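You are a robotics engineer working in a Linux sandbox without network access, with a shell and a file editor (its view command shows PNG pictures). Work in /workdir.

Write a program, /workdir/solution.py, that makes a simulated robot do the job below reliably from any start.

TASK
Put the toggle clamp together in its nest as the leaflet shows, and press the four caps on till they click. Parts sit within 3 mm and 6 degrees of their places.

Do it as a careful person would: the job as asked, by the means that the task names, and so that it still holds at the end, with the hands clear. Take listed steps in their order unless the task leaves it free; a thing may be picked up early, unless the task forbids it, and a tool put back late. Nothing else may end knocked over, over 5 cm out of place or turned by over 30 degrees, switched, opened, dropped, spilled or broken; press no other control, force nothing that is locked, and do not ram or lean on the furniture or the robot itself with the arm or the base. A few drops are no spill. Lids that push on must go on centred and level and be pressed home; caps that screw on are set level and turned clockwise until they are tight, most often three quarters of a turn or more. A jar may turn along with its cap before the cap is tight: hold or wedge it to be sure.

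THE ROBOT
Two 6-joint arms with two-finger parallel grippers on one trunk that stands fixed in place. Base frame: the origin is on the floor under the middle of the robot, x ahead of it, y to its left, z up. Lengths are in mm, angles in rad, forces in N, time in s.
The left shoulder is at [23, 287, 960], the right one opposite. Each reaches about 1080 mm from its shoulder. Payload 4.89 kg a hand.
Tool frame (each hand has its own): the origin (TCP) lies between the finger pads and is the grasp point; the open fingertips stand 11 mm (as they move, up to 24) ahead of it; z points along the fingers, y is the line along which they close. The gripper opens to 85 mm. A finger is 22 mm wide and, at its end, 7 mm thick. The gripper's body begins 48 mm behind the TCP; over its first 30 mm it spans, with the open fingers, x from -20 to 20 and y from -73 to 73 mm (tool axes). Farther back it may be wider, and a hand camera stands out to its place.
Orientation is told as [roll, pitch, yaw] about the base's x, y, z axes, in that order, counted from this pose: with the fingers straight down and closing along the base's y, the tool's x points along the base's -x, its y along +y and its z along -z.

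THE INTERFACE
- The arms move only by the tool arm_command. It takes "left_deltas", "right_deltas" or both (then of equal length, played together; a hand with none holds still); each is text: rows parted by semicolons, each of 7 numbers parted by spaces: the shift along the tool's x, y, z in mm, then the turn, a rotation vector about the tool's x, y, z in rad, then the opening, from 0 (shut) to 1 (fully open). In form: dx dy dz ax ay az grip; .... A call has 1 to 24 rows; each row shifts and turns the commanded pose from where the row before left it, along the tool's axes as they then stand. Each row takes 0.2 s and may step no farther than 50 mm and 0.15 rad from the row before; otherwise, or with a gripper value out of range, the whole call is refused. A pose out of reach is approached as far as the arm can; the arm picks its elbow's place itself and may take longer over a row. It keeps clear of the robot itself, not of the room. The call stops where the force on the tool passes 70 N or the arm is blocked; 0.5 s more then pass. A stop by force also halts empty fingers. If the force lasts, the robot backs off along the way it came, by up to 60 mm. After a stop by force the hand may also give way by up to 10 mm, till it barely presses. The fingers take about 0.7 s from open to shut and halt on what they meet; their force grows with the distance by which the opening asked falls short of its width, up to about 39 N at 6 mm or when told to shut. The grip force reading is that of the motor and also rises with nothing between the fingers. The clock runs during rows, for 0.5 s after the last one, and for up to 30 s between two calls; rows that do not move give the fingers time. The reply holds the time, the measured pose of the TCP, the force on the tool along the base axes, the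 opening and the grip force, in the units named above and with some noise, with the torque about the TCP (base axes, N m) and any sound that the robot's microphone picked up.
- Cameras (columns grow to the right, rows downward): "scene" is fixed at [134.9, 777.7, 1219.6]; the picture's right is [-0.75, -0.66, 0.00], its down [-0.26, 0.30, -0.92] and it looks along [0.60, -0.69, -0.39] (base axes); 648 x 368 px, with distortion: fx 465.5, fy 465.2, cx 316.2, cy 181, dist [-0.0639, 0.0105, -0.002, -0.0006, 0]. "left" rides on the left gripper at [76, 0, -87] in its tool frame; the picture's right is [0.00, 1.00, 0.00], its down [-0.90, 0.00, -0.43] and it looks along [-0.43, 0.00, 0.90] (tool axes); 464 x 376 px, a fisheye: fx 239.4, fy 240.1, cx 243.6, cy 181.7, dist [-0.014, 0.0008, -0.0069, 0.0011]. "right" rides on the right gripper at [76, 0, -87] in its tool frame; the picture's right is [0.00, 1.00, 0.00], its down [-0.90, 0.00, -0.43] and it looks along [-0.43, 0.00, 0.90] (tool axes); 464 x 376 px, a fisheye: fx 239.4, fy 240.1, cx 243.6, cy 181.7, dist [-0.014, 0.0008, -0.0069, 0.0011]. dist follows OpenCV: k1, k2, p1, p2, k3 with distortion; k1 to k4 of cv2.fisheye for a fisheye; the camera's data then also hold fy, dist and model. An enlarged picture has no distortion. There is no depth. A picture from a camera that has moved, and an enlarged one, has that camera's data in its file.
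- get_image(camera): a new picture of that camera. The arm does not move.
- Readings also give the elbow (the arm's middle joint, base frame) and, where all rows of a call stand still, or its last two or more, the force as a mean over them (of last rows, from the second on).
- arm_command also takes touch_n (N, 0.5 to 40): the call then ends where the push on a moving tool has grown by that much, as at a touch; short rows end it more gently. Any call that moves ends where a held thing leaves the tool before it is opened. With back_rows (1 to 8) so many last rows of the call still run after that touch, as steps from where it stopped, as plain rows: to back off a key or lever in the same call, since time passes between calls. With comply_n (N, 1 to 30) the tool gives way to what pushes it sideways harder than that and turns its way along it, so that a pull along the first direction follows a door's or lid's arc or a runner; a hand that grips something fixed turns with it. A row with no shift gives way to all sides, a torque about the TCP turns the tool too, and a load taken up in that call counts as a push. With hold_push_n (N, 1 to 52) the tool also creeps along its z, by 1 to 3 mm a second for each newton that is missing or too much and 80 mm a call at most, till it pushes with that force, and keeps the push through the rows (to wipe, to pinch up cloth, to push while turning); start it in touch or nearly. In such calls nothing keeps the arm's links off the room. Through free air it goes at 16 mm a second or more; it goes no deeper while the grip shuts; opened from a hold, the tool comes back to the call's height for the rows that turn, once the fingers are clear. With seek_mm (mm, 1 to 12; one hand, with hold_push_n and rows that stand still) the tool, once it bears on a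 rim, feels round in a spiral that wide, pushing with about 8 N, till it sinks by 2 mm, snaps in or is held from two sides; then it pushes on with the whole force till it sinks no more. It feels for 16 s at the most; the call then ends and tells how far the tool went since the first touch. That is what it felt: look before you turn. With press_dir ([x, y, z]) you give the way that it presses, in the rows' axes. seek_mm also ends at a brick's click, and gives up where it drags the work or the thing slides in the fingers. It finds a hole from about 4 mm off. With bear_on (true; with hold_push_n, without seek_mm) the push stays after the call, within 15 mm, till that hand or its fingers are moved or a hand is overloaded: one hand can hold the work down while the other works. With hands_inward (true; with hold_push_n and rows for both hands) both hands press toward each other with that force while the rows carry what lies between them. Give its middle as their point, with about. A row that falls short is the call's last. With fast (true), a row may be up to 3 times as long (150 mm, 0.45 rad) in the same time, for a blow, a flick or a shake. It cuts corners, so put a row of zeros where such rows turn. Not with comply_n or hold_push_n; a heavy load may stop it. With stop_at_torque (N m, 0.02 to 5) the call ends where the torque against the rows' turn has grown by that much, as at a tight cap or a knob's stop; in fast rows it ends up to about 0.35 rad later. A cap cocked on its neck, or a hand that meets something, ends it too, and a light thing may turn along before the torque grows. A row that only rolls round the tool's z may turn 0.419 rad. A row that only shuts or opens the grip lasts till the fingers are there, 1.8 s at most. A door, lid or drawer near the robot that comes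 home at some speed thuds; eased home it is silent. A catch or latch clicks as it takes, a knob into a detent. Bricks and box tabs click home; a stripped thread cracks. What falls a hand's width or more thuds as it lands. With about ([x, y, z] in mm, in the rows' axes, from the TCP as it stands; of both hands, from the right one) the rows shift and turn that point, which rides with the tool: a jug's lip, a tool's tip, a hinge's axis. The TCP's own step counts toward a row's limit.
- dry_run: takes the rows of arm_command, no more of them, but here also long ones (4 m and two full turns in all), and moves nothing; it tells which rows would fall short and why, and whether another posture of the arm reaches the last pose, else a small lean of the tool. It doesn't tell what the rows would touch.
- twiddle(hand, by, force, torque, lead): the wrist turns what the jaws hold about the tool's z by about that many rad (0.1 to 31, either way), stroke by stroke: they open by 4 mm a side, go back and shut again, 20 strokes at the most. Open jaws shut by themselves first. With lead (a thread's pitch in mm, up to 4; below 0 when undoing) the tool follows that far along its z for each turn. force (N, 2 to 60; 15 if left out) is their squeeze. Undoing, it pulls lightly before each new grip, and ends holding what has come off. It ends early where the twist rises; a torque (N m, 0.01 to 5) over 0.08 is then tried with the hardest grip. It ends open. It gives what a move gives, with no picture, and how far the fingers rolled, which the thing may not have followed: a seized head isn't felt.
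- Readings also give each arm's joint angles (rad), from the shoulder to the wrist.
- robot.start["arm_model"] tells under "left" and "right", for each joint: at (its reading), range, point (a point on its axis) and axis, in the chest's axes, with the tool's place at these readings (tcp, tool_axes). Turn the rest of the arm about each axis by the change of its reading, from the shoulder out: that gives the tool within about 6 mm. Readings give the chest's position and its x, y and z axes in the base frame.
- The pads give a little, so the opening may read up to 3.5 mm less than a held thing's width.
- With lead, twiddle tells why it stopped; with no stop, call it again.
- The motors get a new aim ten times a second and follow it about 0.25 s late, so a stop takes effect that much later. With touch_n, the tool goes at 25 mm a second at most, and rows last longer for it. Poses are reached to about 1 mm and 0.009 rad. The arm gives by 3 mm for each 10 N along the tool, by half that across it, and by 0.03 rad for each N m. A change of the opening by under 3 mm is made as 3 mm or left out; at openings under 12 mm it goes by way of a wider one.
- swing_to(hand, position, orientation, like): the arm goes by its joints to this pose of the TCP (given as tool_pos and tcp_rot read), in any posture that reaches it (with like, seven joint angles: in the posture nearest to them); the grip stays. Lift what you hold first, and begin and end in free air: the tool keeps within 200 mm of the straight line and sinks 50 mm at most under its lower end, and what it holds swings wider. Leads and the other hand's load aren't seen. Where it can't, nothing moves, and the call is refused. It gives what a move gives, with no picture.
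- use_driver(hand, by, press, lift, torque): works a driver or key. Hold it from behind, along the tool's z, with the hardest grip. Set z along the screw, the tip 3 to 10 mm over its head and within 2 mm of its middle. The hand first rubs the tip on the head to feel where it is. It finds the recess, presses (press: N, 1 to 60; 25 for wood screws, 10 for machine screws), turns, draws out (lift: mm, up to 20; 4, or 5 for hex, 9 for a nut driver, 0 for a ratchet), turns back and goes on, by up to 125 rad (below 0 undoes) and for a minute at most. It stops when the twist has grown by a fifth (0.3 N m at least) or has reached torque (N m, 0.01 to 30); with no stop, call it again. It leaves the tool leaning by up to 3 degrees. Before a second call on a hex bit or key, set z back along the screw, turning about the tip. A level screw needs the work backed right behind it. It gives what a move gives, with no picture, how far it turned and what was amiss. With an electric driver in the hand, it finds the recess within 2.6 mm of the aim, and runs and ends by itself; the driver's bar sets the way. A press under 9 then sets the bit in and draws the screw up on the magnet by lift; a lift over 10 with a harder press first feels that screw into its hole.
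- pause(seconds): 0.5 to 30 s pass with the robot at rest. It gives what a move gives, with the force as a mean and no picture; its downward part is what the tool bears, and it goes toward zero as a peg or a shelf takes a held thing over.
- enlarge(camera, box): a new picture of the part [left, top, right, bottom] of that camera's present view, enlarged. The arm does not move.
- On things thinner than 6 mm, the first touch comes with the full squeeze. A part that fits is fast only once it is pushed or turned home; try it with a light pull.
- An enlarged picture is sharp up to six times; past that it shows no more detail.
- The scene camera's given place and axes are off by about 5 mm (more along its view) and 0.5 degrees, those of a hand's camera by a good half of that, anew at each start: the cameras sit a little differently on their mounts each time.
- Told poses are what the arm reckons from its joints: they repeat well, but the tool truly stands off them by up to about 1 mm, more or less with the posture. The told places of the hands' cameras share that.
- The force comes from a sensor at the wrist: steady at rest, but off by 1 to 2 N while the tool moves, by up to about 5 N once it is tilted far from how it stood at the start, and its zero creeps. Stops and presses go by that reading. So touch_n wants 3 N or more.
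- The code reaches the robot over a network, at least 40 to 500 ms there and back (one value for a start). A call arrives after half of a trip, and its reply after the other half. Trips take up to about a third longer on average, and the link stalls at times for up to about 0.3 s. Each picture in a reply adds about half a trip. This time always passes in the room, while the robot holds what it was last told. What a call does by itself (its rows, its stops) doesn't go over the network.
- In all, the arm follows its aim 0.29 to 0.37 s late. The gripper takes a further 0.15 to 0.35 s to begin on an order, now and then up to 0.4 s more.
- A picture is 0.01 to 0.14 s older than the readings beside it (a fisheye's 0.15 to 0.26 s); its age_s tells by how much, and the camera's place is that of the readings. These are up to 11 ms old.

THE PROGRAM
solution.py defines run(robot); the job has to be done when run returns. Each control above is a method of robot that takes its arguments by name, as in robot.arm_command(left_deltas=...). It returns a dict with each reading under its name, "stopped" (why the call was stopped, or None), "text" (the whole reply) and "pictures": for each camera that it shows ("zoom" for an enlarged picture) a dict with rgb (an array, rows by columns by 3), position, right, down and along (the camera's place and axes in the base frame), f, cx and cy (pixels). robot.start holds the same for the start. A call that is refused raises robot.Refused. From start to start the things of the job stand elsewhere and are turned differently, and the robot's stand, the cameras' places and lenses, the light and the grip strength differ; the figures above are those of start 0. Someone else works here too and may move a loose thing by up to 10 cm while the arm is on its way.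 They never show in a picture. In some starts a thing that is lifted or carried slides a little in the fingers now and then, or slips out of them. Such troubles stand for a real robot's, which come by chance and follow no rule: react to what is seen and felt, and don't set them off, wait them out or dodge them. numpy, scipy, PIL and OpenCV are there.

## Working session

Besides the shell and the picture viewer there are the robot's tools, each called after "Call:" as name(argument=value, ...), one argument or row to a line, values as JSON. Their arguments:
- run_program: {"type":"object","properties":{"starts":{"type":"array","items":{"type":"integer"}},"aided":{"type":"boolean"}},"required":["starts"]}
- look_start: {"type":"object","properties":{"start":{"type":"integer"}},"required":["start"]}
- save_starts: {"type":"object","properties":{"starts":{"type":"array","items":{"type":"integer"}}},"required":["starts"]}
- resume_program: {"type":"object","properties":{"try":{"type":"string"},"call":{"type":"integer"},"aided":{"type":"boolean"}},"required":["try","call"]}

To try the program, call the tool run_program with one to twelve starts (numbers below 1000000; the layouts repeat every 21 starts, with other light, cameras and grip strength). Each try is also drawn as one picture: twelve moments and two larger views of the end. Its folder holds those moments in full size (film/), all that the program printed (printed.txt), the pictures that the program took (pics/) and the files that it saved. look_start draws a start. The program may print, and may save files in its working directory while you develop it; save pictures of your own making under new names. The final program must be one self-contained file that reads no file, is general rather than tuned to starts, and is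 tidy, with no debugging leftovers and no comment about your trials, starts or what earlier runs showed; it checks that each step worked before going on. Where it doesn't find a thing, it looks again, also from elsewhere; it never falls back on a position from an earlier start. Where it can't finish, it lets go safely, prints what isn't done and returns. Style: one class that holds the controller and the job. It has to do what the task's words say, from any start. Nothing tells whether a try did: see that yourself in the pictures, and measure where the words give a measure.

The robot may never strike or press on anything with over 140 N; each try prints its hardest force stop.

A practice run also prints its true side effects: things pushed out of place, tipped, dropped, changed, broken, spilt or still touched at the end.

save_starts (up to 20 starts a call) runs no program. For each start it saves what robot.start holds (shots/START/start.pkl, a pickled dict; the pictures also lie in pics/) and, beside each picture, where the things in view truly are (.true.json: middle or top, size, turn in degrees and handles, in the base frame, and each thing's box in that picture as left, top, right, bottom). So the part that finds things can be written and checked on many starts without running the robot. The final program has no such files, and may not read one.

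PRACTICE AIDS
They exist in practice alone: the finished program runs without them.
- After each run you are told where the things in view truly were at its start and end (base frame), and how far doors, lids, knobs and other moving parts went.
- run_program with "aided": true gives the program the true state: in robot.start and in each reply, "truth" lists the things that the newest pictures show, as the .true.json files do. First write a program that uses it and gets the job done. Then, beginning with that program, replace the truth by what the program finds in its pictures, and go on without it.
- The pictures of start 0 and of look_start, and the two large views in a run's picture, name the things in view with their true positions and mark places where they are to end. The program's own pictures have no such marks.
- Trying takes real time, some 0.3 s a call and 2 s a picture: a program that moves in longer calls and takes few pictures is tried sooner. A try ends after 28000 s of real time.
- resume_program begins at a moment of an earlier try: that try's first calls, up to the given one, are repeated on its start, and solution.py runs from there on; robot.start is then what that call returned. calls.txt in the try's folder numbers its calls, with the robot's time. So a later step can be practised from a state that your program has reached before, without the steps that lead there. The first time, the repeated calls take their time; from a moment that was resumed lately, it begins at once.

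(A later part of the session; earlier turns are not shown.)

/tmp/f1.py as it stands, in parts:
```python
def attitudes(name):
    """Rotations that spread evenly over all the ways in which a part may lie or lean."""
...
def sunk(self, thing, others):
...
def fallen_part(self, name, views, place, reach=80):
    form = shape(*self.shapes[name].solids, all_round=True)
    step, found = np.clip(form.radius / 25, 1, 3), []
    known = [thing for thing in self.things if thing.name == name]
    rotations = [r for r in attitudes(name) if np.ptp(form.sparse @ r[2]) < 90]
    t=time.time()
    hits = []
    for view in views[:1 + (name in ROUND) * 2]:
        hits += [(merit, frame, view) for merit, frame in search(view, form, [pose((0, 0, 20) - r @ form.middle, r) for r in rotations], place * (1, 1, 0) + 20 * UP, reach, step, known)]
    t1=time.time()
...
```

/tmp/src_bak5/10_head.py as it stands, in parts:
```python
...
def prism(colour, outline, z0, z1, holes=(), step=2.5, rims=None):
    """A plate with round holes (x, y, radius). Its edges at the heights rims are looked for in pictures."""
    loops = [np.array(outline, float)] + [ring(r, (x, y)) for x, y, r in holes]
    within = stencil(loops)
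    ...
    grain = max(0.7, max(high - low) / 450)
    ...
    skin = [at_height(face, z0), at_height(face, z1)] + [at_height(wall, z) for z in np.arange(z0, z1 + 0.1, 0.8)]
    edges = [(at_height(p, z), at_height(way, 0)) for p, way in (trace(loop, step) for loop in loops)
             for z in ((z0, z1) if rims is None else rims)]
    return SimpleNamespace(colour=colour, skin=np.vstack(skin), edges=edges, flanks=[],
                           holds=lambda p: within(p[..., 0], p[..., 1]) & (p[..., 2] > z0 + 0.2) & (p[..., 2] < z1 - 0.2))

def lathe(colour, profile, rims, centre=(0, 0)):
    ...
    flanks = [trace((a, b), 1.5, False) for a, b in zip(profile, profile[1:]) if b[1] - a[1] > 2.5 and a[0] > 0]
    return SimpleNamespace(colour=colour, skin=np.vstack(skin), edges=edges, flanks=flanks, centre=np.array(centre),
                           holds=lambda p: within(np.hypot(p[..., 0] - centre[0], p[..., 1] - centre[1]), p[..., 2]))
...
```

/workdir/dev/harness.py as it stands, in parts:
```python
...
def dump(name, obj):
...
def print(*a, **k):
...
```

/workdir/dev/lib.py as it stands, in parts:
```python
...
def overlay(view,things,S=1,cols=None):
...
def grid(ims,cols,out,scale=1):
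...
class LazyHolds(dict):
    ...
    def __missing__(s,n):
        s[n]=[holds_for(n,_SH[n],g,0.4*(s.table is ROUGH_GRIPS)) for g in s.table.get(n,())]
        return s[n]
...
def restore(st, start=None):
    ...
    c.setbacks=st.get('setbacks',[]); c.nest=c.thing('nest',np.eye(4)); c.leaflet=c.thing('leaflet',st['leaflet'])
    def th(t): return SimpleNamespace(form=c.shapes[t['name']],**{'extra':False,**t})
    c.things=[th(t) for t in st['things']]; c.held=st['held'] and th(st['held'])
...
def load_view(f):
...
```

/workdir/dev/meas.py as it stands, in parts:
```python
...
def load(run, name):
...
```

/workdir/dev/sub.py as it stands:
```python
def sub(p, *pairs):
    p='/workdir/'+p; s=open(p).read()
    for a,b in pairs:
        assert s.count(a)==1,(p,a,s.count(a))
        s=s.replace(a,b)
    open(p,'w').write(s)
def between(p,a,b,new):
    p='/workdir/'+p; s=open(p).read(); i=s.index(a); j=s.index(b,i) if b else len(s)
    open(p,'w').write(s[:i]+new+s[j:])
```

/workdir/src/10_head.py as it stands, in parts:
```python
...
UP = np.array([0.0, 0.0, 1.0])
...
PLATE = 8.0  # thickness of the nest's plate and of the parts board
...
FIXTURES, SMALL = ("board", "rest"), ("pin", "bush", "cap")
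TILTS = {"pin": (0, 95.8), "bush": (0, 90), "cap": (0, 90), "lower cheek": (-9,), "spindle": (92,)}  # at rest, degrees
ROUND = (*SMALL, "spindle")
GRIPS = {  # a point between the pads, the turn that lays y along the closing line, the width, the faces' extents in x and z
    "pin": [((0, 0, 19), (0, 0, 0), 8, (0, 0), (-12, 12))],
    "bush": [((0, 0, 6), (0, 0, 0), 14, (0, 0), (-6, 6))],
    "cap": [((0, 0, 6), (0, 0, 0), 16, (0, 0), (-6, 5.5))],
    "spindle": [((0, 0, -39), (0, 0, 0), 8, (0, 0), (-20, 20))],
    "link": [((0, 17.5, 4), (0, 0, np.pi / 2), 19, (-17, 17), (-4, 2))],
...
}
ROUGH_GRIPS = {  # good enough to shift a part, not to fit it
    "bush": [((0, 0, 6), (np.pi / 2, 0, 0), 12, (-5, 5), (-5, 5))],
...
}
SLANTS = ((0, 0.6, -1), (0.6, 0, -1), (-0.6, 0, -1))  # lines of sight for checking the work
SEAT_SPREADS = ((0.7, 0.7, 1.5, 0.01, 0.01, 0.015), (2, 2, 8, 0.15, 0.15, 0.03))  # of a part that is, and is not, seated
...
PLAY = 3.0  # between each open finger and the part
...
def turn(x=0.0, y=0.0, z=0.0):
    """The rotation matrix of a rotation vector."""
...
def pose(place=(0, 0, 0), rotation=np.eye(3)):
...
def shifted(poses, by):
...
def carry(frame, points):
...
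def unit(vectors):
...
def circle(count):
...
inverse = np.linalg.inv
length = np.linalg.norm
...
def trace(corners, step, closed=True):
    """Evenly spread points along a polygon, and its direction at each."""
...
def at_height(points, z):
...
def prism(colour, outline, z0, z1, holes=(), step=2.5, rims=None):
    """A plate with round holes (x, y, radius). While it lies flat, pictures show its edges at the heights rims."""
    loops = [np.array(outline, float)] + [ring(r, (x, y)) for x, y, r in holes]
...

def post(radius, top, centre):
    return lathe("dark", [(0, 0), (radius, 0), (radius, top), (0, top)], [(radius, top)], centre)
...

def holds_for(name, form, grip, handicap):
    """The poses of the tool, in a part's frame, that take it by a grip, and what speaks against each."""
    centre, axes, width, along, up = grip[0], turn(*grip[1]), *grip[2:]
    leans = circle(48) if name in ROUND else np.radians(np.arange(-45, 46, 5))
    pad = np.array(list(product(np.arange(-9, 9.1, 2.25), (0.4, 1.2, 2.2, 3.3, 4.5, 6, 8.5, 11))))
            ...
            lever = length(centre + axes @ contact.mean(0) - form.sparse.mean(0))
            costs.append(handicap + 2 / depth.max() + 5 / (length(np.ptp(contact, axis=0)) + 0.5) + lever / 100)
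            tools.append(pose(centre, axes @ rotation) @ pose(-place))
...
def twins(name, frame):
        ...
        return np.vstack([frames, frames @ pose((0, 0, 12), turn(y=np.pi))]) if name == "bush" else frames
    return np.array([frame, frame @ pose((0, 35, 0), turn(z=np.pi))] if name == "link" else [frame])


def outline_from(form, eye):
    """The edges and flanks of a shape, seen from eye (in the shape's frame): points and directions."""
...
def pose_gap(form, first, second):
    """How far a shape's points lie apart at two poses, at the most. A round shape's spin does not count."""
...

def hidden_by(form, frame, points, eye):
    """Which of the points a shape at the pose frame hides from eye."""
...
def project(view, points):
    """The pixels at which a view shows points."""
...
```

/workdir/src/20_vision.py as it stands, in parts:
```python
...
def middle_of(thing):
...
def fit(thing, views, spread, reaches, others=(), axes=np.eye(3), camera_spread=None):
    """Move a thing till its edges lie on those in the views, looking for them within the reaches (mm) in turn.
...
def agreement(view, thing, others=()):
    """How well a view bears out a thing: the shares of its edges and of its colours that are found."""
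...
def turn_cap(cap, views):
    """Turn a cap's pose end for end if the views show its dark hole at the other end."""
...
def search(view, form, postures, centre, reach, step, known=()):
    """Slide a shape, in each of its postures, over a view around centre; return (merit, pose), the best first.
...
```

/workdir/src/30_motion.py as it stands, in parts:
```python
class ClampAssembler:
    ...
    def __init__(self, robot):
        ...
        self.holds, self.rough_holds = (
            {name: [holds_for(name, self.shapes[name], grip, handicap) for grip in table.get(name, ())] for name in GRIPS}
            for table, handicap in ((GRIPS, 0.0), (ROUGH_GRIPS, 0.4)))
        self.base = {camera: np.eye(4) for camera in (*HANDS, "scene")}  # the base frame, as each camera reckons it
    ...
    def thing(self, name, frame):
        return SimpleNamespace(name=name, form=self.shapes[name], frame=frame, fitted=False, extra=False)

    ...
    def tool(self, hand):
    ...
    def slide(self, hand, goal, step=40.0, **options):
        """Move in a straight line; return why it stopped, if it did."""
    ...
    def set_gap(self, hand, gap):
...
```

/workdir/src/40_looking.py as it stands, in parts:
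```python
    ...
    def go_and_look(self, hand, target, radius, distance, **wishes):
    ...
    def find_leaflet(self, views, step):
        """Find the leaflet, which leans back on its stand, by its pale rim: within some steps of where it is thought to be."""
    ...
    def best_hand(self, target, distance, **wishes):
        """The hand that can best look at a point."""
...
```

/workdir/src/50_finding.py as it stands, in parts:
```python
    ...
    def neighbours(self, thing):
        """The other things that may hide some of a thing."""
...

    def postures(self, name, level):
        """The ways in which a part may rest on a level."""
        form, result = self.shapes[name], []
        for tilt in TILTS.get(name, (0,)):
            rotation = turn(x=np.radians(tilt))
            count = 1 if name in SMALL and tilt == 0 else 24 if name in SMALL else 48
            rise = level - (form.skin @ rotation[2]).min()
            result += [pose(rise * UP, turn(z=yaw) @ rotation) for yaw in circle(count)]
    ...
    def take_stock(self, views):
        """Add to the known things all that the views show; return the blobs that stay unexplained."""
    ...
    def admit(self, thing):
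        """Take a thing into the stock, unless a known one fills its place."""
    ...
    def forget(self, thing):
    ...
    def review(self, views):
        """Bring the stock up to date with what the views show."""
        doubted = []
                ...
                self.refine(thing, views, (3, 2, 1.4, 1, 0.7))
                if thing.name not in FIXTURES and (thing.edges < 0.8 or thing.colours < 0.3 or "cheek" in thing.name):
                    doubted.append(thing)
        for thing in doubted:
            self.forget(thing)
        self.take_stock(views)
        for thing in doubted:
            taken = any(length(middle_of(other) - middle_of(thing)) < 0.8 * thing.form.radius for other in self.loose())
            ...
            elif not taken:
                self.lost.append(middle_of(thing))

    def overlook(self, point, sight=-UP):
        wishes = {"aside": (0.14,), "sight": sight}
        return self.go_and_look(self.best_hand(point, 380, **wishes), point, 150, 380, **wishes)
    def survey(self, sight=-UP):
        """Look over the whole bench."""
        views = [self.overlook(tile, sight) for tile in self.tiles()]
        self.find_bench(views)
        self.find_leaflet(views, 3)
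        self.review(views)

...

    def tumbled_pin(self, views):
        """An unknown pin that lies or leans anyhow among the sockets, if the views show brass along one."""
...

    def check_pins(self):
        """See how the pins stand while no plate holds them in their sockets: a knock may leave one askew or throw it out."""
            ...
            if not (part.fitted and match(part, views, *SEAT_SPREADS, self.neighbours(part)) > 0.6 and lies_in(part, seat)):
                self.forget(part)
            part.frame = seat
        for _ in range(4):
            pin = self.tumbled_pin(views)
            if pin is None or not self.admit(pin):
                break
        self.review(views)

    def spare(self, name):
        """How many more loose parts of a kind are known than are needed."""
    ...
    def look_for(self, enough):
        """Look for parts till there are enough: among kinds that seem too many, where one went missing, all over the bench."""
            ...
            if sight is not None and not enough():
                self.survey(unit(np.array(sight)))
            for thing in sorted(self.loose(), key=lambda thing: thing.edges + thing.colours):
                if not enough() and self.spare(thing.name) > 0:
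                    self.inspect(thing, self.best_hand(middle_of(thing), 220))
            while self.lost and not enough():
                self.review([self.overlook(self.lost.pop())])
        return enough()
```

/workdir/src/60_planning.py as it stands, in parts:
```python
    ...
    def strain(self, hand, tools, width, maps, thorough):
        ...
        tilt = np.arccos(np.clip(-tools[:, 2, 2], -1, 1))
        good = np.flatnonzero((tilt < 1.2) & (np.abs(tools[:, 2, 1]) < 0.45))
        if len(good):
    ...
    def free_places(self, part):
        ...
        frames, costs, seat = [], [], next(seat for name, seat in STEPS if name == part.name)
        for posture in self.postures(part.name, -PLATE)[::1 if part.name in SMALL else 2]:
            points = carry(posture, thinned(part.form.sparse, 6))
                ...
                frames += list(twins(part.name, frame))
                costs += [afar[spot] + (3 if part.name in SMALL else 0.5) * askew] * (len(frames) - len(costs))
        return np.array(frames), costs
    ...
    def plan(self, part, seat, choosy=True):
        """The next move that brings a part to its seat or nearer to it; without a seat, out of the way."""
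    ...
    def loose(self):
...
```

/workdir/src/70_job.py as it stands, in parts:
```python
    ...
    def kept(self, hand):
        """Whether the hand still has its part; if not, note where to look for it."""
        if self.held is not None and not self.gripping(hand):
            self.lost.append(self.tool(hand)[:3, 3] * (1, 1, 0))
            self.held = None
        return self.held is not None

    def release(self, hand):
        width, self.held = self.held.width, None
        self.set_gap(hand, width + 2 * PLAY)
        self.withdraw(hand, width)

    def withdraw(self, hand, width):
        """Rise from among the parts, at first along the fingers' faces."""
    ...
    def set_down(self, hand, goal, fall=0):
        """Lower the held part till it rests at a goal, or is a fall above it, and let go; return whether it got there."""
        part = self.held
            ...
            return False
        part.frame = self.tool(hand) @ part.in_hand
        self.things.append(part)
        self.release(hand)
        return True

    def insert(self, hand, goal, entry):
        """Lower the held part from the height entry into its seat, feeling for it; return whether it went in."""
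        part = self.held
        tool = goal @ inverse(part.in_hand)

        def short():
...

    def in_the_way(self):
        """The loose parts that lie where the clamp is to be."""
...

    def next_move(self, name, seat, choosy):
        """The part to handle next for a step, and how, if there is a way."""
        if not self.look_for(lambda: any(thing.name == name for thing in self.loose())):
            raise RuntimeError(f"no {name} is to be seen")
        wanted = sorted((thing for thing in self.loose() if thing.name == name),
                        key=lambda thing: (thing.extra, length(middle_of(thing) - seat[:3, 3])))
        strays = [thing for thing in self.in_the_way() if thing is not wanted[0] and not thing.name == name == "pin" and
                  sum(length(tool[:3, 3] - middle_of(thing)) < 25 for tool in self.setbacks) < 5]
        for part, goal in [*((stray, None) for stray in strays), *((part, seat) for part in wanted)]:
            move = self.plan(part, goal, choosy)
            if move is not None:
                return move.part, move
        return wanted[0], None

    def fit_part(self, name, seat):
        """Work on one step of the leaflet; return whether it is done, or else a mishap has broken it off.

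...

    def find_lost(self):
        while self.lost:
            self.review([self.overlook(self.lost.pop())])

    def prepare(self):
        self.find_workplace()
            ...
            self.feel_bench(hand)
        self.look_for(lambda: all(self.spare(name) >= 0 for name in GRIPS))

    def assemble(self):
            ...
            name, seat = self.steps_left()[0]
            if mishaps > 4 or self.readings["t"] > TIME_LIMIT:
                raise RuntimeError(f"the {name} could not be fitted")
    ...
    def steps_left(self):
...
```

View /tmp/m1.png

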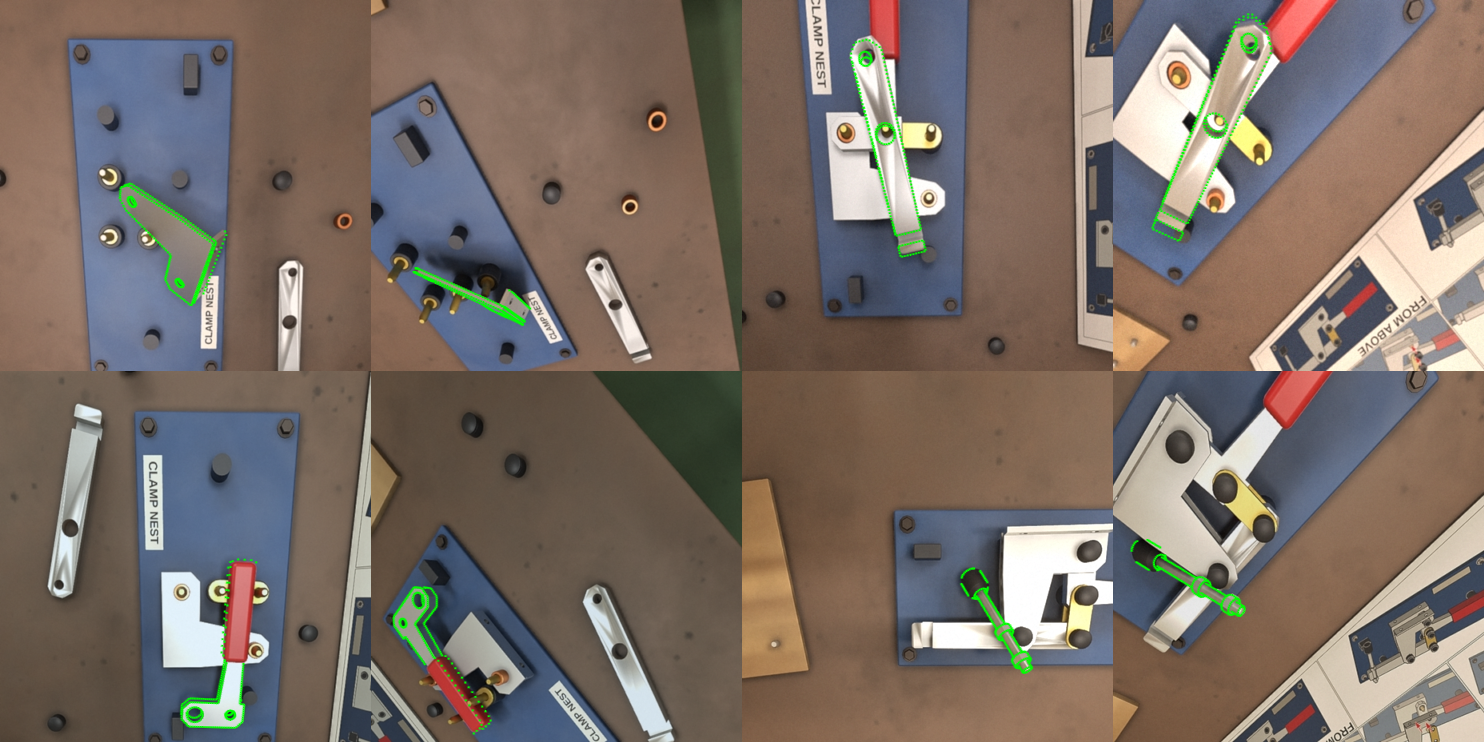

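View /tmp/m2.png

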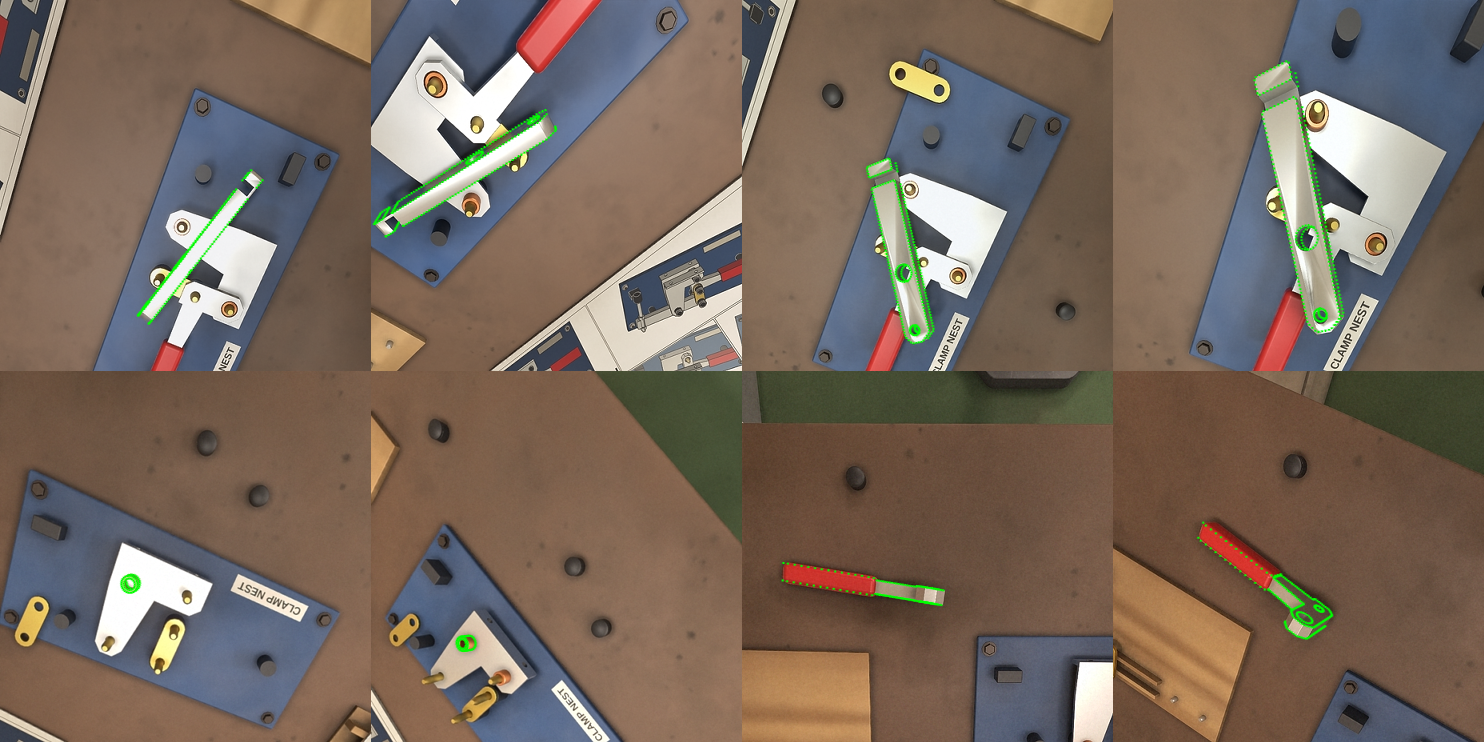

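```bash
cd /workdir && export OMP_NUM_THREADS=1 OPENBLAS_NUM_THREADS=1 && cp /tmp/src_bak5/10_head.py src/10_head.py && python - <<'EOF'
exec(open('dev/sub.py').read())
sub('src/10_head.py',
('''    """A plate with round holes (x, y, radius). Its edges at the heights rims are looked for in pictures."""''',
 '''    """A plate with round holes (x, y, radius). While it lies flat, pictures show its edges at the heights rims."""'''),
('''    edges = [(at_height(p, z), at_height(way, 0)) for p, way in (trace(loop, step) for loop in loops)
             for z in ((z0, z1) if rims is None else rims)]
    return SimpleNamespace(colour=colour, skin=np.vstack(skin), edges=edges, flanks=[],''',
'''    edges, all_edges = ([(at_height(p, z), at_height(way, 0)) for p, way in (trace(loop, step) for loop in loops) for z in heights]
                        for heights in ((z0, z1) if rims is None else rims, (z0, z1)))
    sides = unit(np.roll(loops[0], -1, 0) - loops[0])
    corners = loops[0][(sides * np.roll(sides, 1, 0)).sum(1) < 0.5]
    all_edges += [trace([(*corner, z0), (*corner, z1)], step, False) for corner in corners]
    return SimpleNamespace(colour=colour, skin=np.vstack(skin), edges=edges, all_edges=all_edges, flanks=[],'''),
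('''edges=edges, flanks=flanks, centre''','''edges=edges, all_edges=edges, flanks=flanks, centre'''),
('''def post(radius, top, centre):''','''def all_round(form):
    """A shape with the edges that it may show in any attitude: all but the seams between its solids."""
    points, ways = [], []
    for solid in form.solids:
        for spots, directions in solid.all_edges:
            inward = spots + unit(solid.skin.mean(0) - spots) * 0.4 + np.sign(solid.skin.mean(0) - spots) * 0.4
            free = ~np.any([other.holds(inward) & (other is not solid) for other in form.solids], 0)
            points.append(spots[free])
            ways.append(directions[free])
    return SimpleNamespace(**{**vars(form), "points": np.vstack(points), "ways": np.vstack(ways)})


def post(radius, top, centre):'''))
EOF
sed -i 's/shape(\*self.shapes\[name\].solids, all_round=True)/all_round(self.shapes[name])/' /tmp/f1.py
python /tmp/e2.py /tmp/m1.png 106 107 109 110 > /tmp/o1 2>&1 & python /tmp/e2.py /tmp/m2.png 111 112 113 125 > /tmp/o2 2>&1; wait; cat /tmp/o1 /tmp/o2
cat > /tmp/e3.py <<'EOF'
exec(open('/workdir/dev/lib.py').read())
ims=[]
for s,name,calls in (('107','arm',(405,420,470)),('111','arm',(287,313,339))):
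  for n in calls:
    v,st=load_view(f'runs/016_start{s}/v{n:04d}.pkl'); c=restore(st); t=c.thing(name,pickle.load(open(f'/tmp/fallen{s}.pkl','rb'))); t.form=all_round(t.form)
    im=overlay(v,[t]+[x for x in c.things if x.name=='pin'],2); u=np.int32(project(v,middle_of(t))*2); ims.append(np.pad(im,((260,260),(260,260),(0,0)))[u[1]:u[1]+520,u[0]:u[0]+520])
grid(ims,3,'/tmp/m.png')
EOF
python /tmp/e3.py
```

```text
106 lower cheek true [-2.89 18.14 18.45]
  times 11 6 2 2208
   4 [-3.2 17.4 19.4] up [ 0.66 -0.36  0.66] 0.78 0.79 0.00
   4 [-3.4 17.1 19.8] up [ 0.67 -0.34  0.66] 0.72 0.78 0.00
   4 [-4.1 15.6 25.7] up [ 0.7  -0.2   0.69] 0.45 0.69 0.00
   16 [ 2.1 12.2 21.8] up [ 0.8  -0.38  0.46] 0.37 0.80 0.00
   7 [-21.3   6.7  29.4] up [ 0.51 -0.73 -0.45] 0.37 0.78 0.01
107 arm true [19.7  35.48 41.15]
  times 9 5 2 1920
   13 [26.  37.1 42.1] up [ 0.24 -0.01 -0.97] 0.64 0.87 0.00
   3 [16.6 34.3 41.9] up [-0.07  0.04 -1.  ] 0.59 0.81 0.00
   1 [13.7 34.2 41.9] up [-0.07 -0.02  1.  ] 0.57 0.84 0.00
   22 [16.9 36.6 52. ] up [-0.13 -0.91  0.4 ] 0.54 0.90 0.01
   0 [14.1 34.2 49.6] up [-0.35  0.08 -0.93] 0.56 0.84 0.00
109 handle true [48.17 31.68 33.54]
  times 8 5 2 1536
   0 [47.7 31.4 35.4] up [ 0.02 -0.    1.  ] 0.86 0.67 0.00
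   0 [47.7 31.4 35.4] up [ 0.02 -0.    1.  ] 0.86 0.67 0.00
   6 [47.7 31.5 35.3] up [0.02 0.   1.  ] 0.86 0.67 0.00
   3 [47.6 31.3 36.8] up [-0.01 -0.01  1.  ] 0.83 0.67 0.00
   3 [47.7 31.8 38.4] up [-0.04 -0.02  1.  ] 0.82 0.67 0.00
110 spindle true [70.63 53.65 39.74]
  times 3 9 3 292
   0 [70.6 52.9 39.4] up [0.06 0.79 0.61] 0.82 0.76 0.00
   0 [70.6 52.9 39.4] up [0.06 0.79 0.61] 0.82 0.76 0.00
   11 [70.5 52.9 39.5] up [-0.05  0.79  0.61] 0.82 0.77 0.00
   0 [71.9 50.8 42.5] up [0.06 0.84 0.54] 0.64 0.64 0.00
   12 [72.1 50.8 43.1] up [-0.08  0.71  0.7 ] 0.58 0.74 0.01
111 arm true [36.21 46.19 35.25]
  times 10 7 3 1920
   0 [36.9 46.5 35.2] up [-0.01 -1.   -0.  ] 0.91 0.54 0.00
   0 [36.9 46.5 35.2] up [-0.01 -1.   -0.  ] 0.91 0.54 0.00
   1 [37.  46.5 35.7] up [0. 1. 0.] 0.86 0.54 0.00
   1 [37.  46.5 35.7] up [0. 1. 0.] 0.86 0.54 0.00
   1 [37.  46.5 35.7] up [0. 1. 0.] 0.86 0.54 0.00
112 arm true [-0.14 52.01 40.04]
  times 9 4 1 1920
   2 [-0.5 52.7 38.5] up [-0.19 -0.28  0.94] 0.89 0.78 0.01
   2 [-0.5 52.7 38.5] up [-0.19 -0.28  0.94] 0.89 0.78 0.01
   2 [-0.5 52.7 38.5] up [-0.19 -0.28  0.94] 0.89 0.78 0.01
   7 [-1.8 54.2 41.5] up [-0.19 -0.07 -0.98] 0.63 0.78 0.01
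   19 [-3.1 53.  43.4] up [ 0.23 -0.83 -0.51] 0.55 0.90 0.01
113 bush true [48.02  9.69 31.05]
  times 1 3 1 104
   22 [49.3  8.3 30.9] up [0.02 0.05 1.  ] 0.92 0.53 0.00
   9 [49.3  8.4 30.8] up [-0.01  0.04  1.  ] 0.91 0.53 0.00
   5 [49.4  8.3 30.6] up [ 0.02 -0.03  1.  ] 0.90 0.53 0.00
   10 [49.3  8.3 30.9] up [0.   0.05 1.  ] 0.89 0.53 0.00
   9 [49.4  8.3 30.8] up [-0.02  0.    1.  ] 0.90 0.53 0.00
125 handle true [268.02 -86.17  20.55]
  times 8 4 1 1536
   0 [268.2 -86.2  18.8] up [ 0.02 -1.   -0.01] 0.86 0.67 0.03
   0 [268.2 -86.2  18.8] up [ 0.02 -1.   -0.01] 0.86 0.67 0.03
   0 [269.2 -86.2  24.2] up [-0.08 -1.    0.  ] 0.75 0.69 0.00
   1 [264.5 -85.7  25.7] up [-0.21 -0.98 -0.01] 0.68 0.64 0.04
   1 [265.6 -86.   36.8] up [-0.27 -0.96 -0.01] 0.62 0.60 0.00
```

View /tmp/m.png

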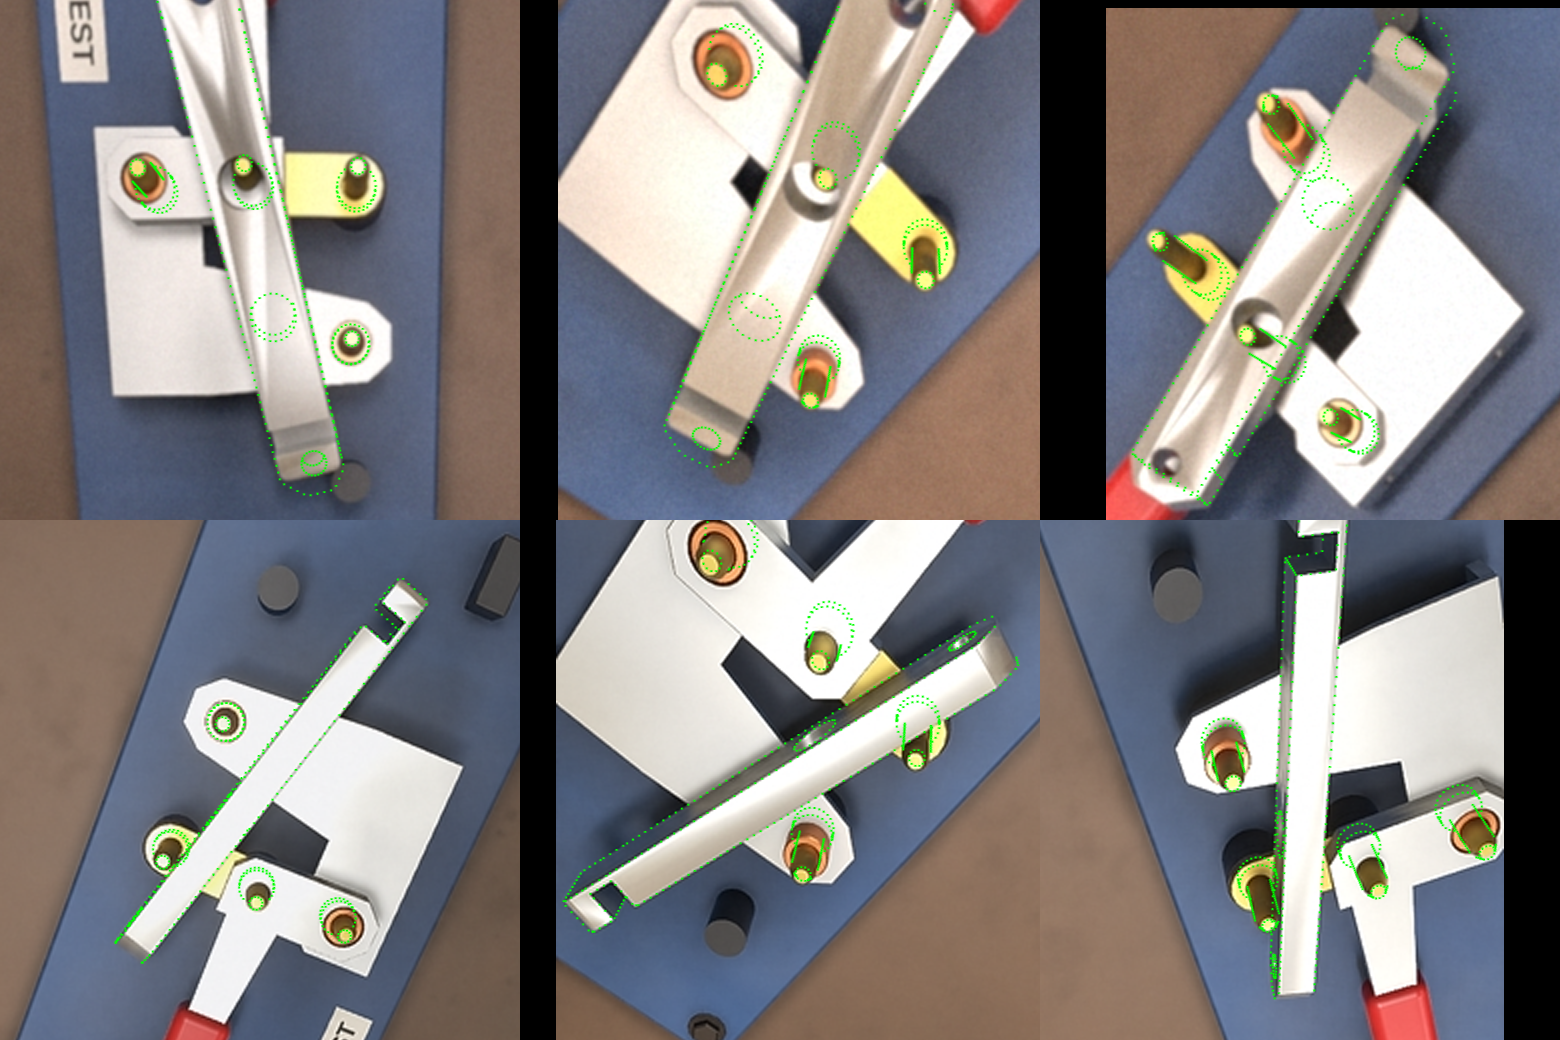

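```bash
cd /workdir && export OMP_NUM_THREADS=1 OPENBLAS_NUM_THREADS=1 && python - <<'EOF'
exec(open('dev/sub.py').read())
sub('src/10_head.py',
('''def outline_from(form, eye):''','''def attitudes(name):
    """Rotations that spread evenly over all the ways in which a part may lie or lean."""
    result = []
    for tilt in np.radians(np.arange(0, 91 if name in ("bush", "link") else 181, 15 if name in ROUND else 22.5)):
        spins = [0] if name in ROUND else circle(max(1, round(14 * np.sin(tilt))))
        yaws = circle(max(1, round((24 if name in SMALL else 48) * (np.sin(tilt) if name in ROUND else 1))))
        result += [turn(z=yaw) @ turn(x=tilt) @ turn(z=spin) for spin in spins for yaw in yaws]
    return result


def outline_from(form, eye):'''),
('''def hidden_by(form, frame, points, eye):''','''def sunk(thing, others):
    """The share of a thing that would lie within other things or under the bench top."""
    points = carry(thing.frame, thing.form.sparse)
    inside = [solid.holds(carry(inverse(other.frame), points)) for other in others for solid in other.form.solids]
    return np.any([points[:, 2] < -PLATE - 1.5, *inside], 0).mean()


def hidden_by(form, frame, points, eye):'''))
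between('src/50_finding.py','    def tumbled_pin(self, views):','    def check_pins(self):','''    def fallen_part(self, name, views, place):
        """An unknown part that lies or leans anyhow near a place, if the views show one."""
        form, rng, hits, starts = all_round(self.shapes[name]), np.random.default_rng(0), [], []
        postures = [pose(20 * UP - rotation @ form.middle, rotation) for rotation in attitudes(name)
                    if np.ptp(form.sparse @ rotation[2]) < 90]
        for view in views if name in ROUND else views[:1]:
            hits += [(*hit, view.camera[:3, 3]) for hit in search(
                view, form, postures, np.r_[place[:2], 20], 80, np.clip(form.radius / 25, 1, 3),
                [thing for thing in self.things if thing.name == name])]
        for _, frame, eye in sorted(hits, key=lambda hit: -hit[0]):
            if len(starts) < 24 and all(pose_gap(form, frame, other) > 0.25 * form.radius for other, _ in starts):
                starts.append((frame, eye - carry(frame, form.middle)))

        def fitted(frame, closely=False):
            part = self.thing(name, frame)
            part.form, part.fallen, others = form, True, self.neighbours(part)
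            fit(part, views, (4, 4, 5, 0.15, 0.15, 0.1), (3, 2, 1.4, 1, 0.7) if closely else (6, 4, 2.5, 1.5), others * closely)
            part.edges, part.colours = np.mean([agreement(view, part, others * closely) for view in views], 0)
            part.merit = part.edges + 0.6 * part.colours - 2 * sunk(part, others)
            return part
        found = [fitted(shifted(frame, rise * sight / sight[2])) for frame, sight in starts for rise in range(-20, 36, 9)]
        for _ in range(3):
            found = sorted(found, key=lambda part: -part.merit)[:30]
            for part, flip in product(found[:12:3], np.pi * np.eye(4, 3)):
                for jolt in rng.normal(size=(3, 6)) * (4, 4, 4, 0.1, 0.1, 0.1):
                    found.append(fitted(part.frame @ pose(form.middle + jolt[:3], turn(*flip + jolt[3:])) @ pose(-form.middle)))
        found = [fitted(part.frame, True) for part in sorted(found, key=lambda part: -part.merit)[:12]]
        part = max(found, key=lambda part: part.merit)
        if name == "cap":
            turn_cap(part, views)
        return part if part.edges > 0.65 and part.colours > 0.3 and part.merit > 0.95 else None

''')
sub('src/30_motion.py',('''frame=frame, fitted=False, extra=False)''','''frame=frame, edges=0.0, colours=0.0,
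                               fitted=False, extra=False, fallen=False)'''))
sub('dev/lib.py',("**{'extra':False,**t})","**{'extra':False,'fallen':False,**t})"))
EOF
cat > /tmp/e2.py <<'EOF'
exec(open('/workdir/dev/lib.py').read())
CASES={'106':('lower cheek',(171,211,233,191),(16,-2),(806,23,766)),'107':('arm',(405,420,470),(68,66),(824,1,789)),'109':('handle',(282,298,317),(0,3),(870,-28,781)),'110':('spindle',(424,466,530,454),(130,28),(595,-595,787)),
'111':('arm',(287,313,339,367),(58,66),(834,-116,783)),'112':('arm',(287,289),(37,44),(840,-29,788)),'113':('bush',(238,268,291,316),(0,0),(797,-79,778)),'125':('handle',(228,248,270),(207,-81),(701,-297,768))}
if __name__=='__main__':
  for s in sys.argv[1:]:
    name,calls,place,true=CASES[s]
    vs=[load_view(f'runs/016_start{s}/v{n:04d}.pkl') for n in calls]; c=restore(vs[0][1]); vs=[v for v,_ in vs]
    print(s,name,'true',carry(c.base['right'],true))
    for n in (name,*([] if s not in ('107','109','113') else ('pin','cap','link','upper cheek'))):
        t=time.time(); p=c.fallen_part(n,vs,np.r_[place,0.])
        print('  ',n,'%.0fs'%(time.time()-t),p and (middle_of(p).round(1),'up',p.frame[2,:3],'%.2f %.2f %.2f'%(p.edges,p.colours,p.merit)))
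        if n==name: pickle.dump(p.frame,open(f'/tmp/fallen{s}.pkl','wb'))
EOF
python /tmp/e2.py 106 107 109 110 > /tmp/o1 2>&1 & python /tmp/e2.py 111 112 113 125 > /tmp/o2 2>&1; wait; cat /tmp/o1 /tmp/o2
```

```text
106 lower cheek true [-2.89 18.14 18.45]
   lower cheek 24s (array([-3.1, 17.6, 19.1]), 'up', array([ 0.66, -0.36,  0.66]), '0.80 0.79 1.28')
107 arm true [19.7  35.48 41.15]
   arm 22s (array([18.6, 35.9, 43. ]), 'up', array([-0.22,  0.05,  0.97]), '0.85 0.86 1.37')
   pin 7s None
   cap 6s None
   link 10s None
   upper cheek 22s None
109 handle true [48.17 31.68 33.54]
   handle 20s (array([47.7, 31.4, 35.4]), 'up', array([ 0.02, -0.  ,  1.  ]), '0.86 0.67 1.26')
   pin 7s None
   cap 7s None
   link 11s None
   upper cheek 21s None
110 spindle true [70.63 53.65 39.74]
   spindle 23s (array([70.6, 52.9, 39.4]), 'up', array([ 0.13, -0.78,  0.61]), '0.82 0.77 1.28')
111 arm true [36.21 46.19 35.25]
   arm 25s (array([36.9, 46.5, 35.2]), 'up', array([-0.01, -1.  , -0.  ]), '0.91 0.54 1.23')
112 arm true [-0.14 52.01 40.04]
   arm 18s (array([-0.5, 52.7, 38.5]), 'up', array([-0.19, -0.28,  0.94]), '0.89 0.78 1.33')
113 bush true [48.02  9.69 31.05]
   bush 8s (array([49.4,  8.3, 30.9]), 'up', array([-0.02, -0.02,  1.  ]), '0.91 0.52 1.23')
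   pin 10s None
   cap 8s None
   link 12s None
   upper cheek 26s None
125 handle true [268.02 -86.17  20.55]
   handle 17s (array([268.2, -86.2,  18.8]), 'up', array([ 0.02, -1.  , -0.01]), '0.86 0.67 1.21')
```

```bash
cd /workdir && export OMP_NUM_THREADS=1 OPENBLAS_NUM_THREADS=1 && python - <<'EOF'
exec(open('dev/sub.py').read())
between('src/10_head.py','ROUGH_GRIPS = {','SLANTS = ','''CHEEK_FACES = [((x, y, 2), (np.pi / 2, 0, 0), 4, (-10, 10), (-12, 12)) for x, y in ((-4, -2), (54, -2), (50, 30), (50, 64))]
ROUGH_GRIPS = {  # good enough to shift a part, not to fit it; from any side
    "bush": [((0, 0, 6), (np.pi / 2, 0, 0), 12, (-5, 5), (-5, 5))],
    "cap": [((0, 0, 6.5), (np.pi / 2, 0, 0), 13, (-2, 2), (-2, 2))],
    "link": [((0, 17.5, 2), (np.pi / 2, 0, 0), 4, (-8, 8), (-24, 24))],
    "arm": [*(((x, -1.7, 6), (0, 0, 0), 22.5, (-20, 20), (-6, 6)) for x in (22, 60, 80, 100)),
            *(((x, -1.7, 6), (np.pi / 2, 0, 0), 12, (-20, 20), (-11, 11)) for x in (25, 75, 105))],
    "handle": [((-66, 33, 6), (0, 0, 0), 22, (-20, 12), (-7, 7)), ((-66, 33, 6), (np.pi / 2, 0, 0), 18, (-20, 12), (-9, 9)),
               *GRIPS["handle"]],
    "lower cheek": [*(((0, y, 2), (bank, 0, 0), width, (-9, 25), (top - 4, top))
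                      for bank, y, width, top in ((-0.3, -1.5, 36, -3), (-0.14, -1.5, 36, 0), (0.14, -2, 37, 0), (0.3, -3, 38, -3))),
                    ((32, -17, -8), (0, 0, 0), 4, (-30, 30), (-7, 8)), *CHEEK_FACES],
    "upper cheek": [((9, -1.5, 2), (0, 0, 0), 35, (-18, 16), (-2, 2)), *GRIPS["upper cheek"], *CHEEK_FACES],
}
TOPPLES = ((0.85, 0), (-0.85, 0), (0, 1.1), (0, -1.1))  # leans from which a flat part falls back on its underside
''')
sub('src/10_head.py',
('''def holds_for(name, form, grip, handicap):''','''def holds_for(name, form, grip, rough):'''),
('''    leans = circle(48) if name in ROUND else np.radians(np.arange(-45, 46, 5))''',
 '''    leans = circle(48) if name in ROUND else circle(72) if rough else np.radians(np.arange(-45, 46, 5))'''),
('costs.append(handicap + 2 /','costs.append(0.4 * rough + 2 /'),
('''    return np.array([frame, frame @ pose((0, 35, 0), turn(z=np.pi))] if name == "link" else [frame])''',
 '''    flips = np.pi * np.eye(4, 3)[::-1] if name == "link" else np.zeros((1, 3))
    return np.array([frame @ pose((0, 17.5, 2), turn(*flip)) @ pose((0, -17.5, -2)) for flip in flips])'''))
sub('src/30_motion.py',
('''            {name: [holds_for(name, self.shapes[name], grip, handicap) for grip in table.get(name, ())] for name in GRIPS}
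            for table, handicap in ((GRIPS, 0.0), (ROUGH_GRIPS, 0.4)))''',
'''            {name: [holds_for(name, self.shapes[name], grip, table is ROUGH_GRIPS) for grip in table.get(name, ())] for name in GRIPS}
            for table in (GRIPS, ROUGH_GRIPS))'''))
sub('dev/lib.py',("0.4*(s.table is ROUGH_GRIPS)","(s.table is ROUGH_GRIPS)"))
sub('src/50_finding.py',
('''    def postures(self, name, level):
        """The ways in which a part may rest on a level."""
        form, result = self.shapes[name], []
        for tilt in TILTS.get(name, (0,)):
            rotation = turn(x=np.radians(tilt))
            count = 1 if name in SMALL and tilt == 0 else 24 if name in SMALL else 48
''','''    def postures(self, name, level, leans=()):
        """The ways in which a part may rest on a level, or touch it at these leans."""
        form, result = self.shapes[name], []
        for rotation in [turn(x=np.radians(tilt)) for tilt in TILTS.get(name, (0,))] + [turn(*lean) for lean in leans]:
            count = 48 if name not in SMALL else 24 if rotation[2, 2] < 1 else 1
'''),
('''        """Bring the stock up to date with what the views show."""''','''        """Bring the stock up to date with what the views show; return the blobs that stay unexplained."""'''),
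('''                if thing.name not in FIXTURES and (thing.edges < 0.8 or thing.colours < 0.3 or "cheek" in thing.name):
                    doubted.append(thing)
''','''                sure = thing.edges > 0.5 if thing.fallen else thing.edges > 0.8 and thing.colours > 0.3 and "cheek" not in thing.name
                if not sure and thing.name not in FIXTURES:
                    doubted.append(thing)
'''),
('''        self.take_stock(views)
        for thing in doubted:''','''        riddles = self.take_stock(views)
        for thing in doubted:'''),
('''                self.lost.append(middle_of(thing))

    def overlook''','''                self.lost.append(middle_of(thing))
        return riddles

    def overlook'''),
('''        """Look over the whole bench."""''','''        """Look over the whole bench; return the blobs that stay unexplained."""'''),
('''        self.find_leaflet(views, 3)
        self.review(views)''','''        self.find_leaflet(views, 3)
        return self.review(views)'''),
('''        for _ in range(4):
            pin = self.tumbled_pin(views)
            if pin is None or not self.admit(pin):
                break
        self.review(views)
''','''        self.find_fallen(views, target)
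        self.review(views)

    def find_fallen(self, views, place):
        """Search the views around a place for all parts that are missing, the largest first."""
        for name in sorted(GRIPS, key=lambda name: -self.shapes[name].radius):
            while self.spare(name) < 0 and (part := self.fallen_part(name, views, place)) and self.admit(part):
                print(f"Found a {name} that had fallen.")

    def find_lost(self):
        """Look again where parts went missing: from above, and from all sides unless they lie plainly on the bench."""
        places, self.lost = self.lost, []
        for place in places:
            self.review([self.overlook(place)])
            for thing in self.loose():
                if not thing.fallen and length((middle_of(thing) - place)[:2]) < 80 and (thing.edges < 0.9 or self.in_the_way(thing)):
                    self.forget(thing)
            if not self.complete():
                target = np.r_[place[:2], 15]
                hand = self.best_hand(target, 300)
                self.find_fallen([self.go_and_look(hand, target, 125, 300, sight=unit(np.array(sight))) for sight in (-UP, *SLANTS)], place)

    def in_the_way(self, thing):
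        """Whether a thing lies where the clamp is to be."""
        return (np.abs(carry(thing.frame, thing.form.sparse)[:, :2] - (5, 30)) < (150, 65)).all(1).any()

    def complete(self):
        return all(self.spare(name) >= 0 for name in GRIPS)
'''),
('''                self.survey(unit(np.array(sight)))
''','''                riddles = self.survey(unit(np.array(sight)))
                self.lost += [blob.centre for blob in riddles[:1] if not enough()]
'''),
('''            while self.lost and not enough():
                self.review([self.overlook(self.lost.pop())])
''','''            if not enough():
                self.find_lost()
'''))
sub('src/60_planning.py',
('(np.abs(tools[:, 2, 1]) < 0.45))','(np.abs(tools[:, 2, 1]) < 0.78))'),
('''        for posture in self.postures(part.name, -PLATE)[::1 if part.name in SMALL else 2]:''',
'''        leans = TOPPLES if part.fallen and part.name not in ROUND else ()
        for posture in self.postures(part.name, -PLATE, leans)[::1 if part.name in SMALL else 2]:'''),
('''                costs += [afar[spot] + (3 if part.name in SMALL else 0.5) * askew] * (len(frames) - len(costs))''',
'''                cost = afar[spot] + (3 if part.name in SMALL else 0.5) * askew + 2 * (bool(leans) and frame[2, 2] < 0.9)
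                costs += [cost] * (len(frames) - len(costs))'''))
sub('src/70_job.py',
('''            self.lost.append(self.tool(hand)[:3, 3] * (1, 1, 0))
            self.held = None
''','''            self.lost.append(carry(self.tool(hand) @ self.held.in_hand, self.held.form.middle) * (1, 1, 0))
            self.held = None
'''),
('''    def release(self, hand):
        width, self.held = self.held.width, None
        self.set_gap(hand, width + 2 * PLAY)
''','''    def release(self, hand, back=0):
        """Let go and rise, if need be after backing away along the fingers."""
        width, self.held = self.held.width, None
        self.set_gap(hand, width + 2 * PLAY)
        if back:
            self.slide(hand, self.tool(hand) @ pose(-back * UP), 4, touch_n=10)
'''),
('''        self.forget(part)
        self.withdraw(hand, move.width)
        return self.kept(hand)''','''        self.forget(part)
        part.form = self.shapes[part.name]
        self.withdraw(hand, move.width)
        return self.kept(hand)'''),
('''let go; return whether it got there."""''','''let go; return whether it lies there."""'''),
('''        part.frame = self.tool(hand) @ part.in_hand
        self.things.append(part)
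        self.release(hand)
        return True
''','''        part.frame = self.tool(hand) @ part.in_hand
        if part.fallen and part.name not in SMALL:  # it may topple, and has to be looked for
            self.lost.append(middle_of(part))
            self.release(hand, 50)
            return False
        part.fallen = False
        self.things.append(part)
        self.release(hand)
        return True
'''),
('''    def find_lost(self):
        while self.lost:
            self.review([self.overlook(self.lost.pop())])

''',''),
('self.look_for(lambda: all(self.spare(name) >= 0 for name in GRIPS))','self.look_for(self.complete)'),
('if mishaps > 4 or','if mishaps > 6 or'))
between('src/70_job.py','    def in_the_way(self):','    def fit_part(','''    def next_move(self, name, seat, choosy):
        """The part to handle next for a step, and how, if there is a way. What lies in the way is cleared first."""
        for stray in filter(self.in_the_way, self.loose()):
            tries = sum(length(tool[:3, 3] - middle_of(stray)) < stray.form.radius + 15 for tool in self.setbacks)
            if (stray.name != name or stray.fallen and name not in SMALL) and tries < 6 and (move := self.plan(stray, None)):
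                return move.part, move
        if not self.look_for(lambda: any(thing.name == name for thing in self.loose())):
            raise RuntimeError(f"no {name} is to be seen")
        wanted = sorted((thing for thing in self.loose() if thing.name == name),
                        key=lambda thing: (thing.extra, length(middle_of(thing) - seat[:3, 3])))
        for part in wanted:
            if move := self.plan(part, seat, choosy):
                return move.part, move
        return wanted[0], None

''')
EOF
python --version; dev/build.sh
cat > /tmp/e4.py <<'EOF'
exec(open('/workdir/dev/lib.py').read()); exec(open('/tmp/e2.py').read().split('\n',1)[1].split('if __name__')[0])
for s in sys.argv[1:]:
    name,calls,place,true=CASES[s]
    v,st=load_view(f'runs/016_start{s}/v{calls[0]:04d}.pkl'); c=restore(st)
    p=c.thing(name,pickle.load(open(f'/tmp/fallen{s}.pkl','rb'))); p.fallen=True; c.things.append(p)
    seat=next(se for n,se in c.steps_left() if n==name)
    t=time.time(); c.rough_holds[name]; c.holds[name]; print(s,name,'holds %.0fs'%(time.time()-t),[len(h.costs) for h in c.rough_holds[name]]); t=time.time()
    part,m=c.next_move(name,seat,True)
    print('   %.0fs'%(time.time()-t),m and (m.part.name,m.hand,m.final,round(m.cost,1),m.width,m.hold[:3,3].round(),'tilts',[round(np.degrees(np.arccos(-(f@m.hold)[2,2]))) for f in (m.source,m.goal)],'banks',[round(np.degrees(np.arcsin((f@m.hold)[2,1]))) for f in (m.source,m.goal)],'up',m.goal[2,:3]))
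EOF
python /tmp/e4.py 106 107 109 110 > /tmp/o1 2>&1 & python /tmp/e4.py 111 112 113 125 > /tmp/o2 2>&1; wait; cat /tmp/o1 /tmp/o2
```

```text
Python 3.13.15
1860 solution.py
106 lower cheek holds 17s [6692, 7826, 7876, 1546, 1650, 2466, 1958, 6544, 7528]
   4s ('lower cheek', 'left', False, np.float64(2.3), 37, array([ 9., -4., 16.]), 'tilts', [24, 25], 'banks', [-15, -1], 'up', array([ 0.  , -0.16,  0.99]))
107 arm holds 13s [9088, 8098, 8856, 9088, 8852, 7962, 8842]
   2s ('arm', 'left', False, np.float64(0.8), 22.5, array([65., -2., 28.]), 'tilts', [8, 5], 'banks', [3, 0], 'up', array([0., 0., 1.]))
109 handle holds 6s [7892, 7302, 5262]
   1s ('handle', 'right', False, np.float64(1.8), 23.7, array([-0.,  7., 27.]), 'tilts', [1, 0], 'banks', [-1, 0], 'up', array([0., 0., 1.]))
110 spindle holds 0s []
   0s None
111 arm holds 14s [9088, 8098, 8856, 9088, 8852, 7962, 8842]
   3s ('arm', 'right', False, np.float64(4.3), 12, array([ 96., -26.,   6.]), 'tilts', [0, 41], 'banks', [0, -41], 'up', array([ 0.  , -0.75,  0.66]))
112 arm holds 0s [9088, 8098, 8856, 9088, 8852, 7962, 8842]
   4s ('arm', 'left', False, np.float64(1.9), 22.5, array([32., -2., 29.]), 'tilts', [24, 30], 'banks', [-16, 0], 'up', array([0., 0., 1.]))
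113 bush holds 0s [3456]
   2s ('bush', 'left', True, np.float64(1.1), 14, array([  2.,   0., -15.]), 'tilts', [2, 0], 'banks', [1, 0], 'up', array([-0.,  0., -1.]))
125 handle holds 6s [7892, 7302, 5262]
   0s ('handle', 'left', True, np.float64(2.6), 23.7, array([-0., -1., 27.]), 'tilts', [46, 45], 'banks', [-1, 0], 'up', array([0., 0., 1.]))
```

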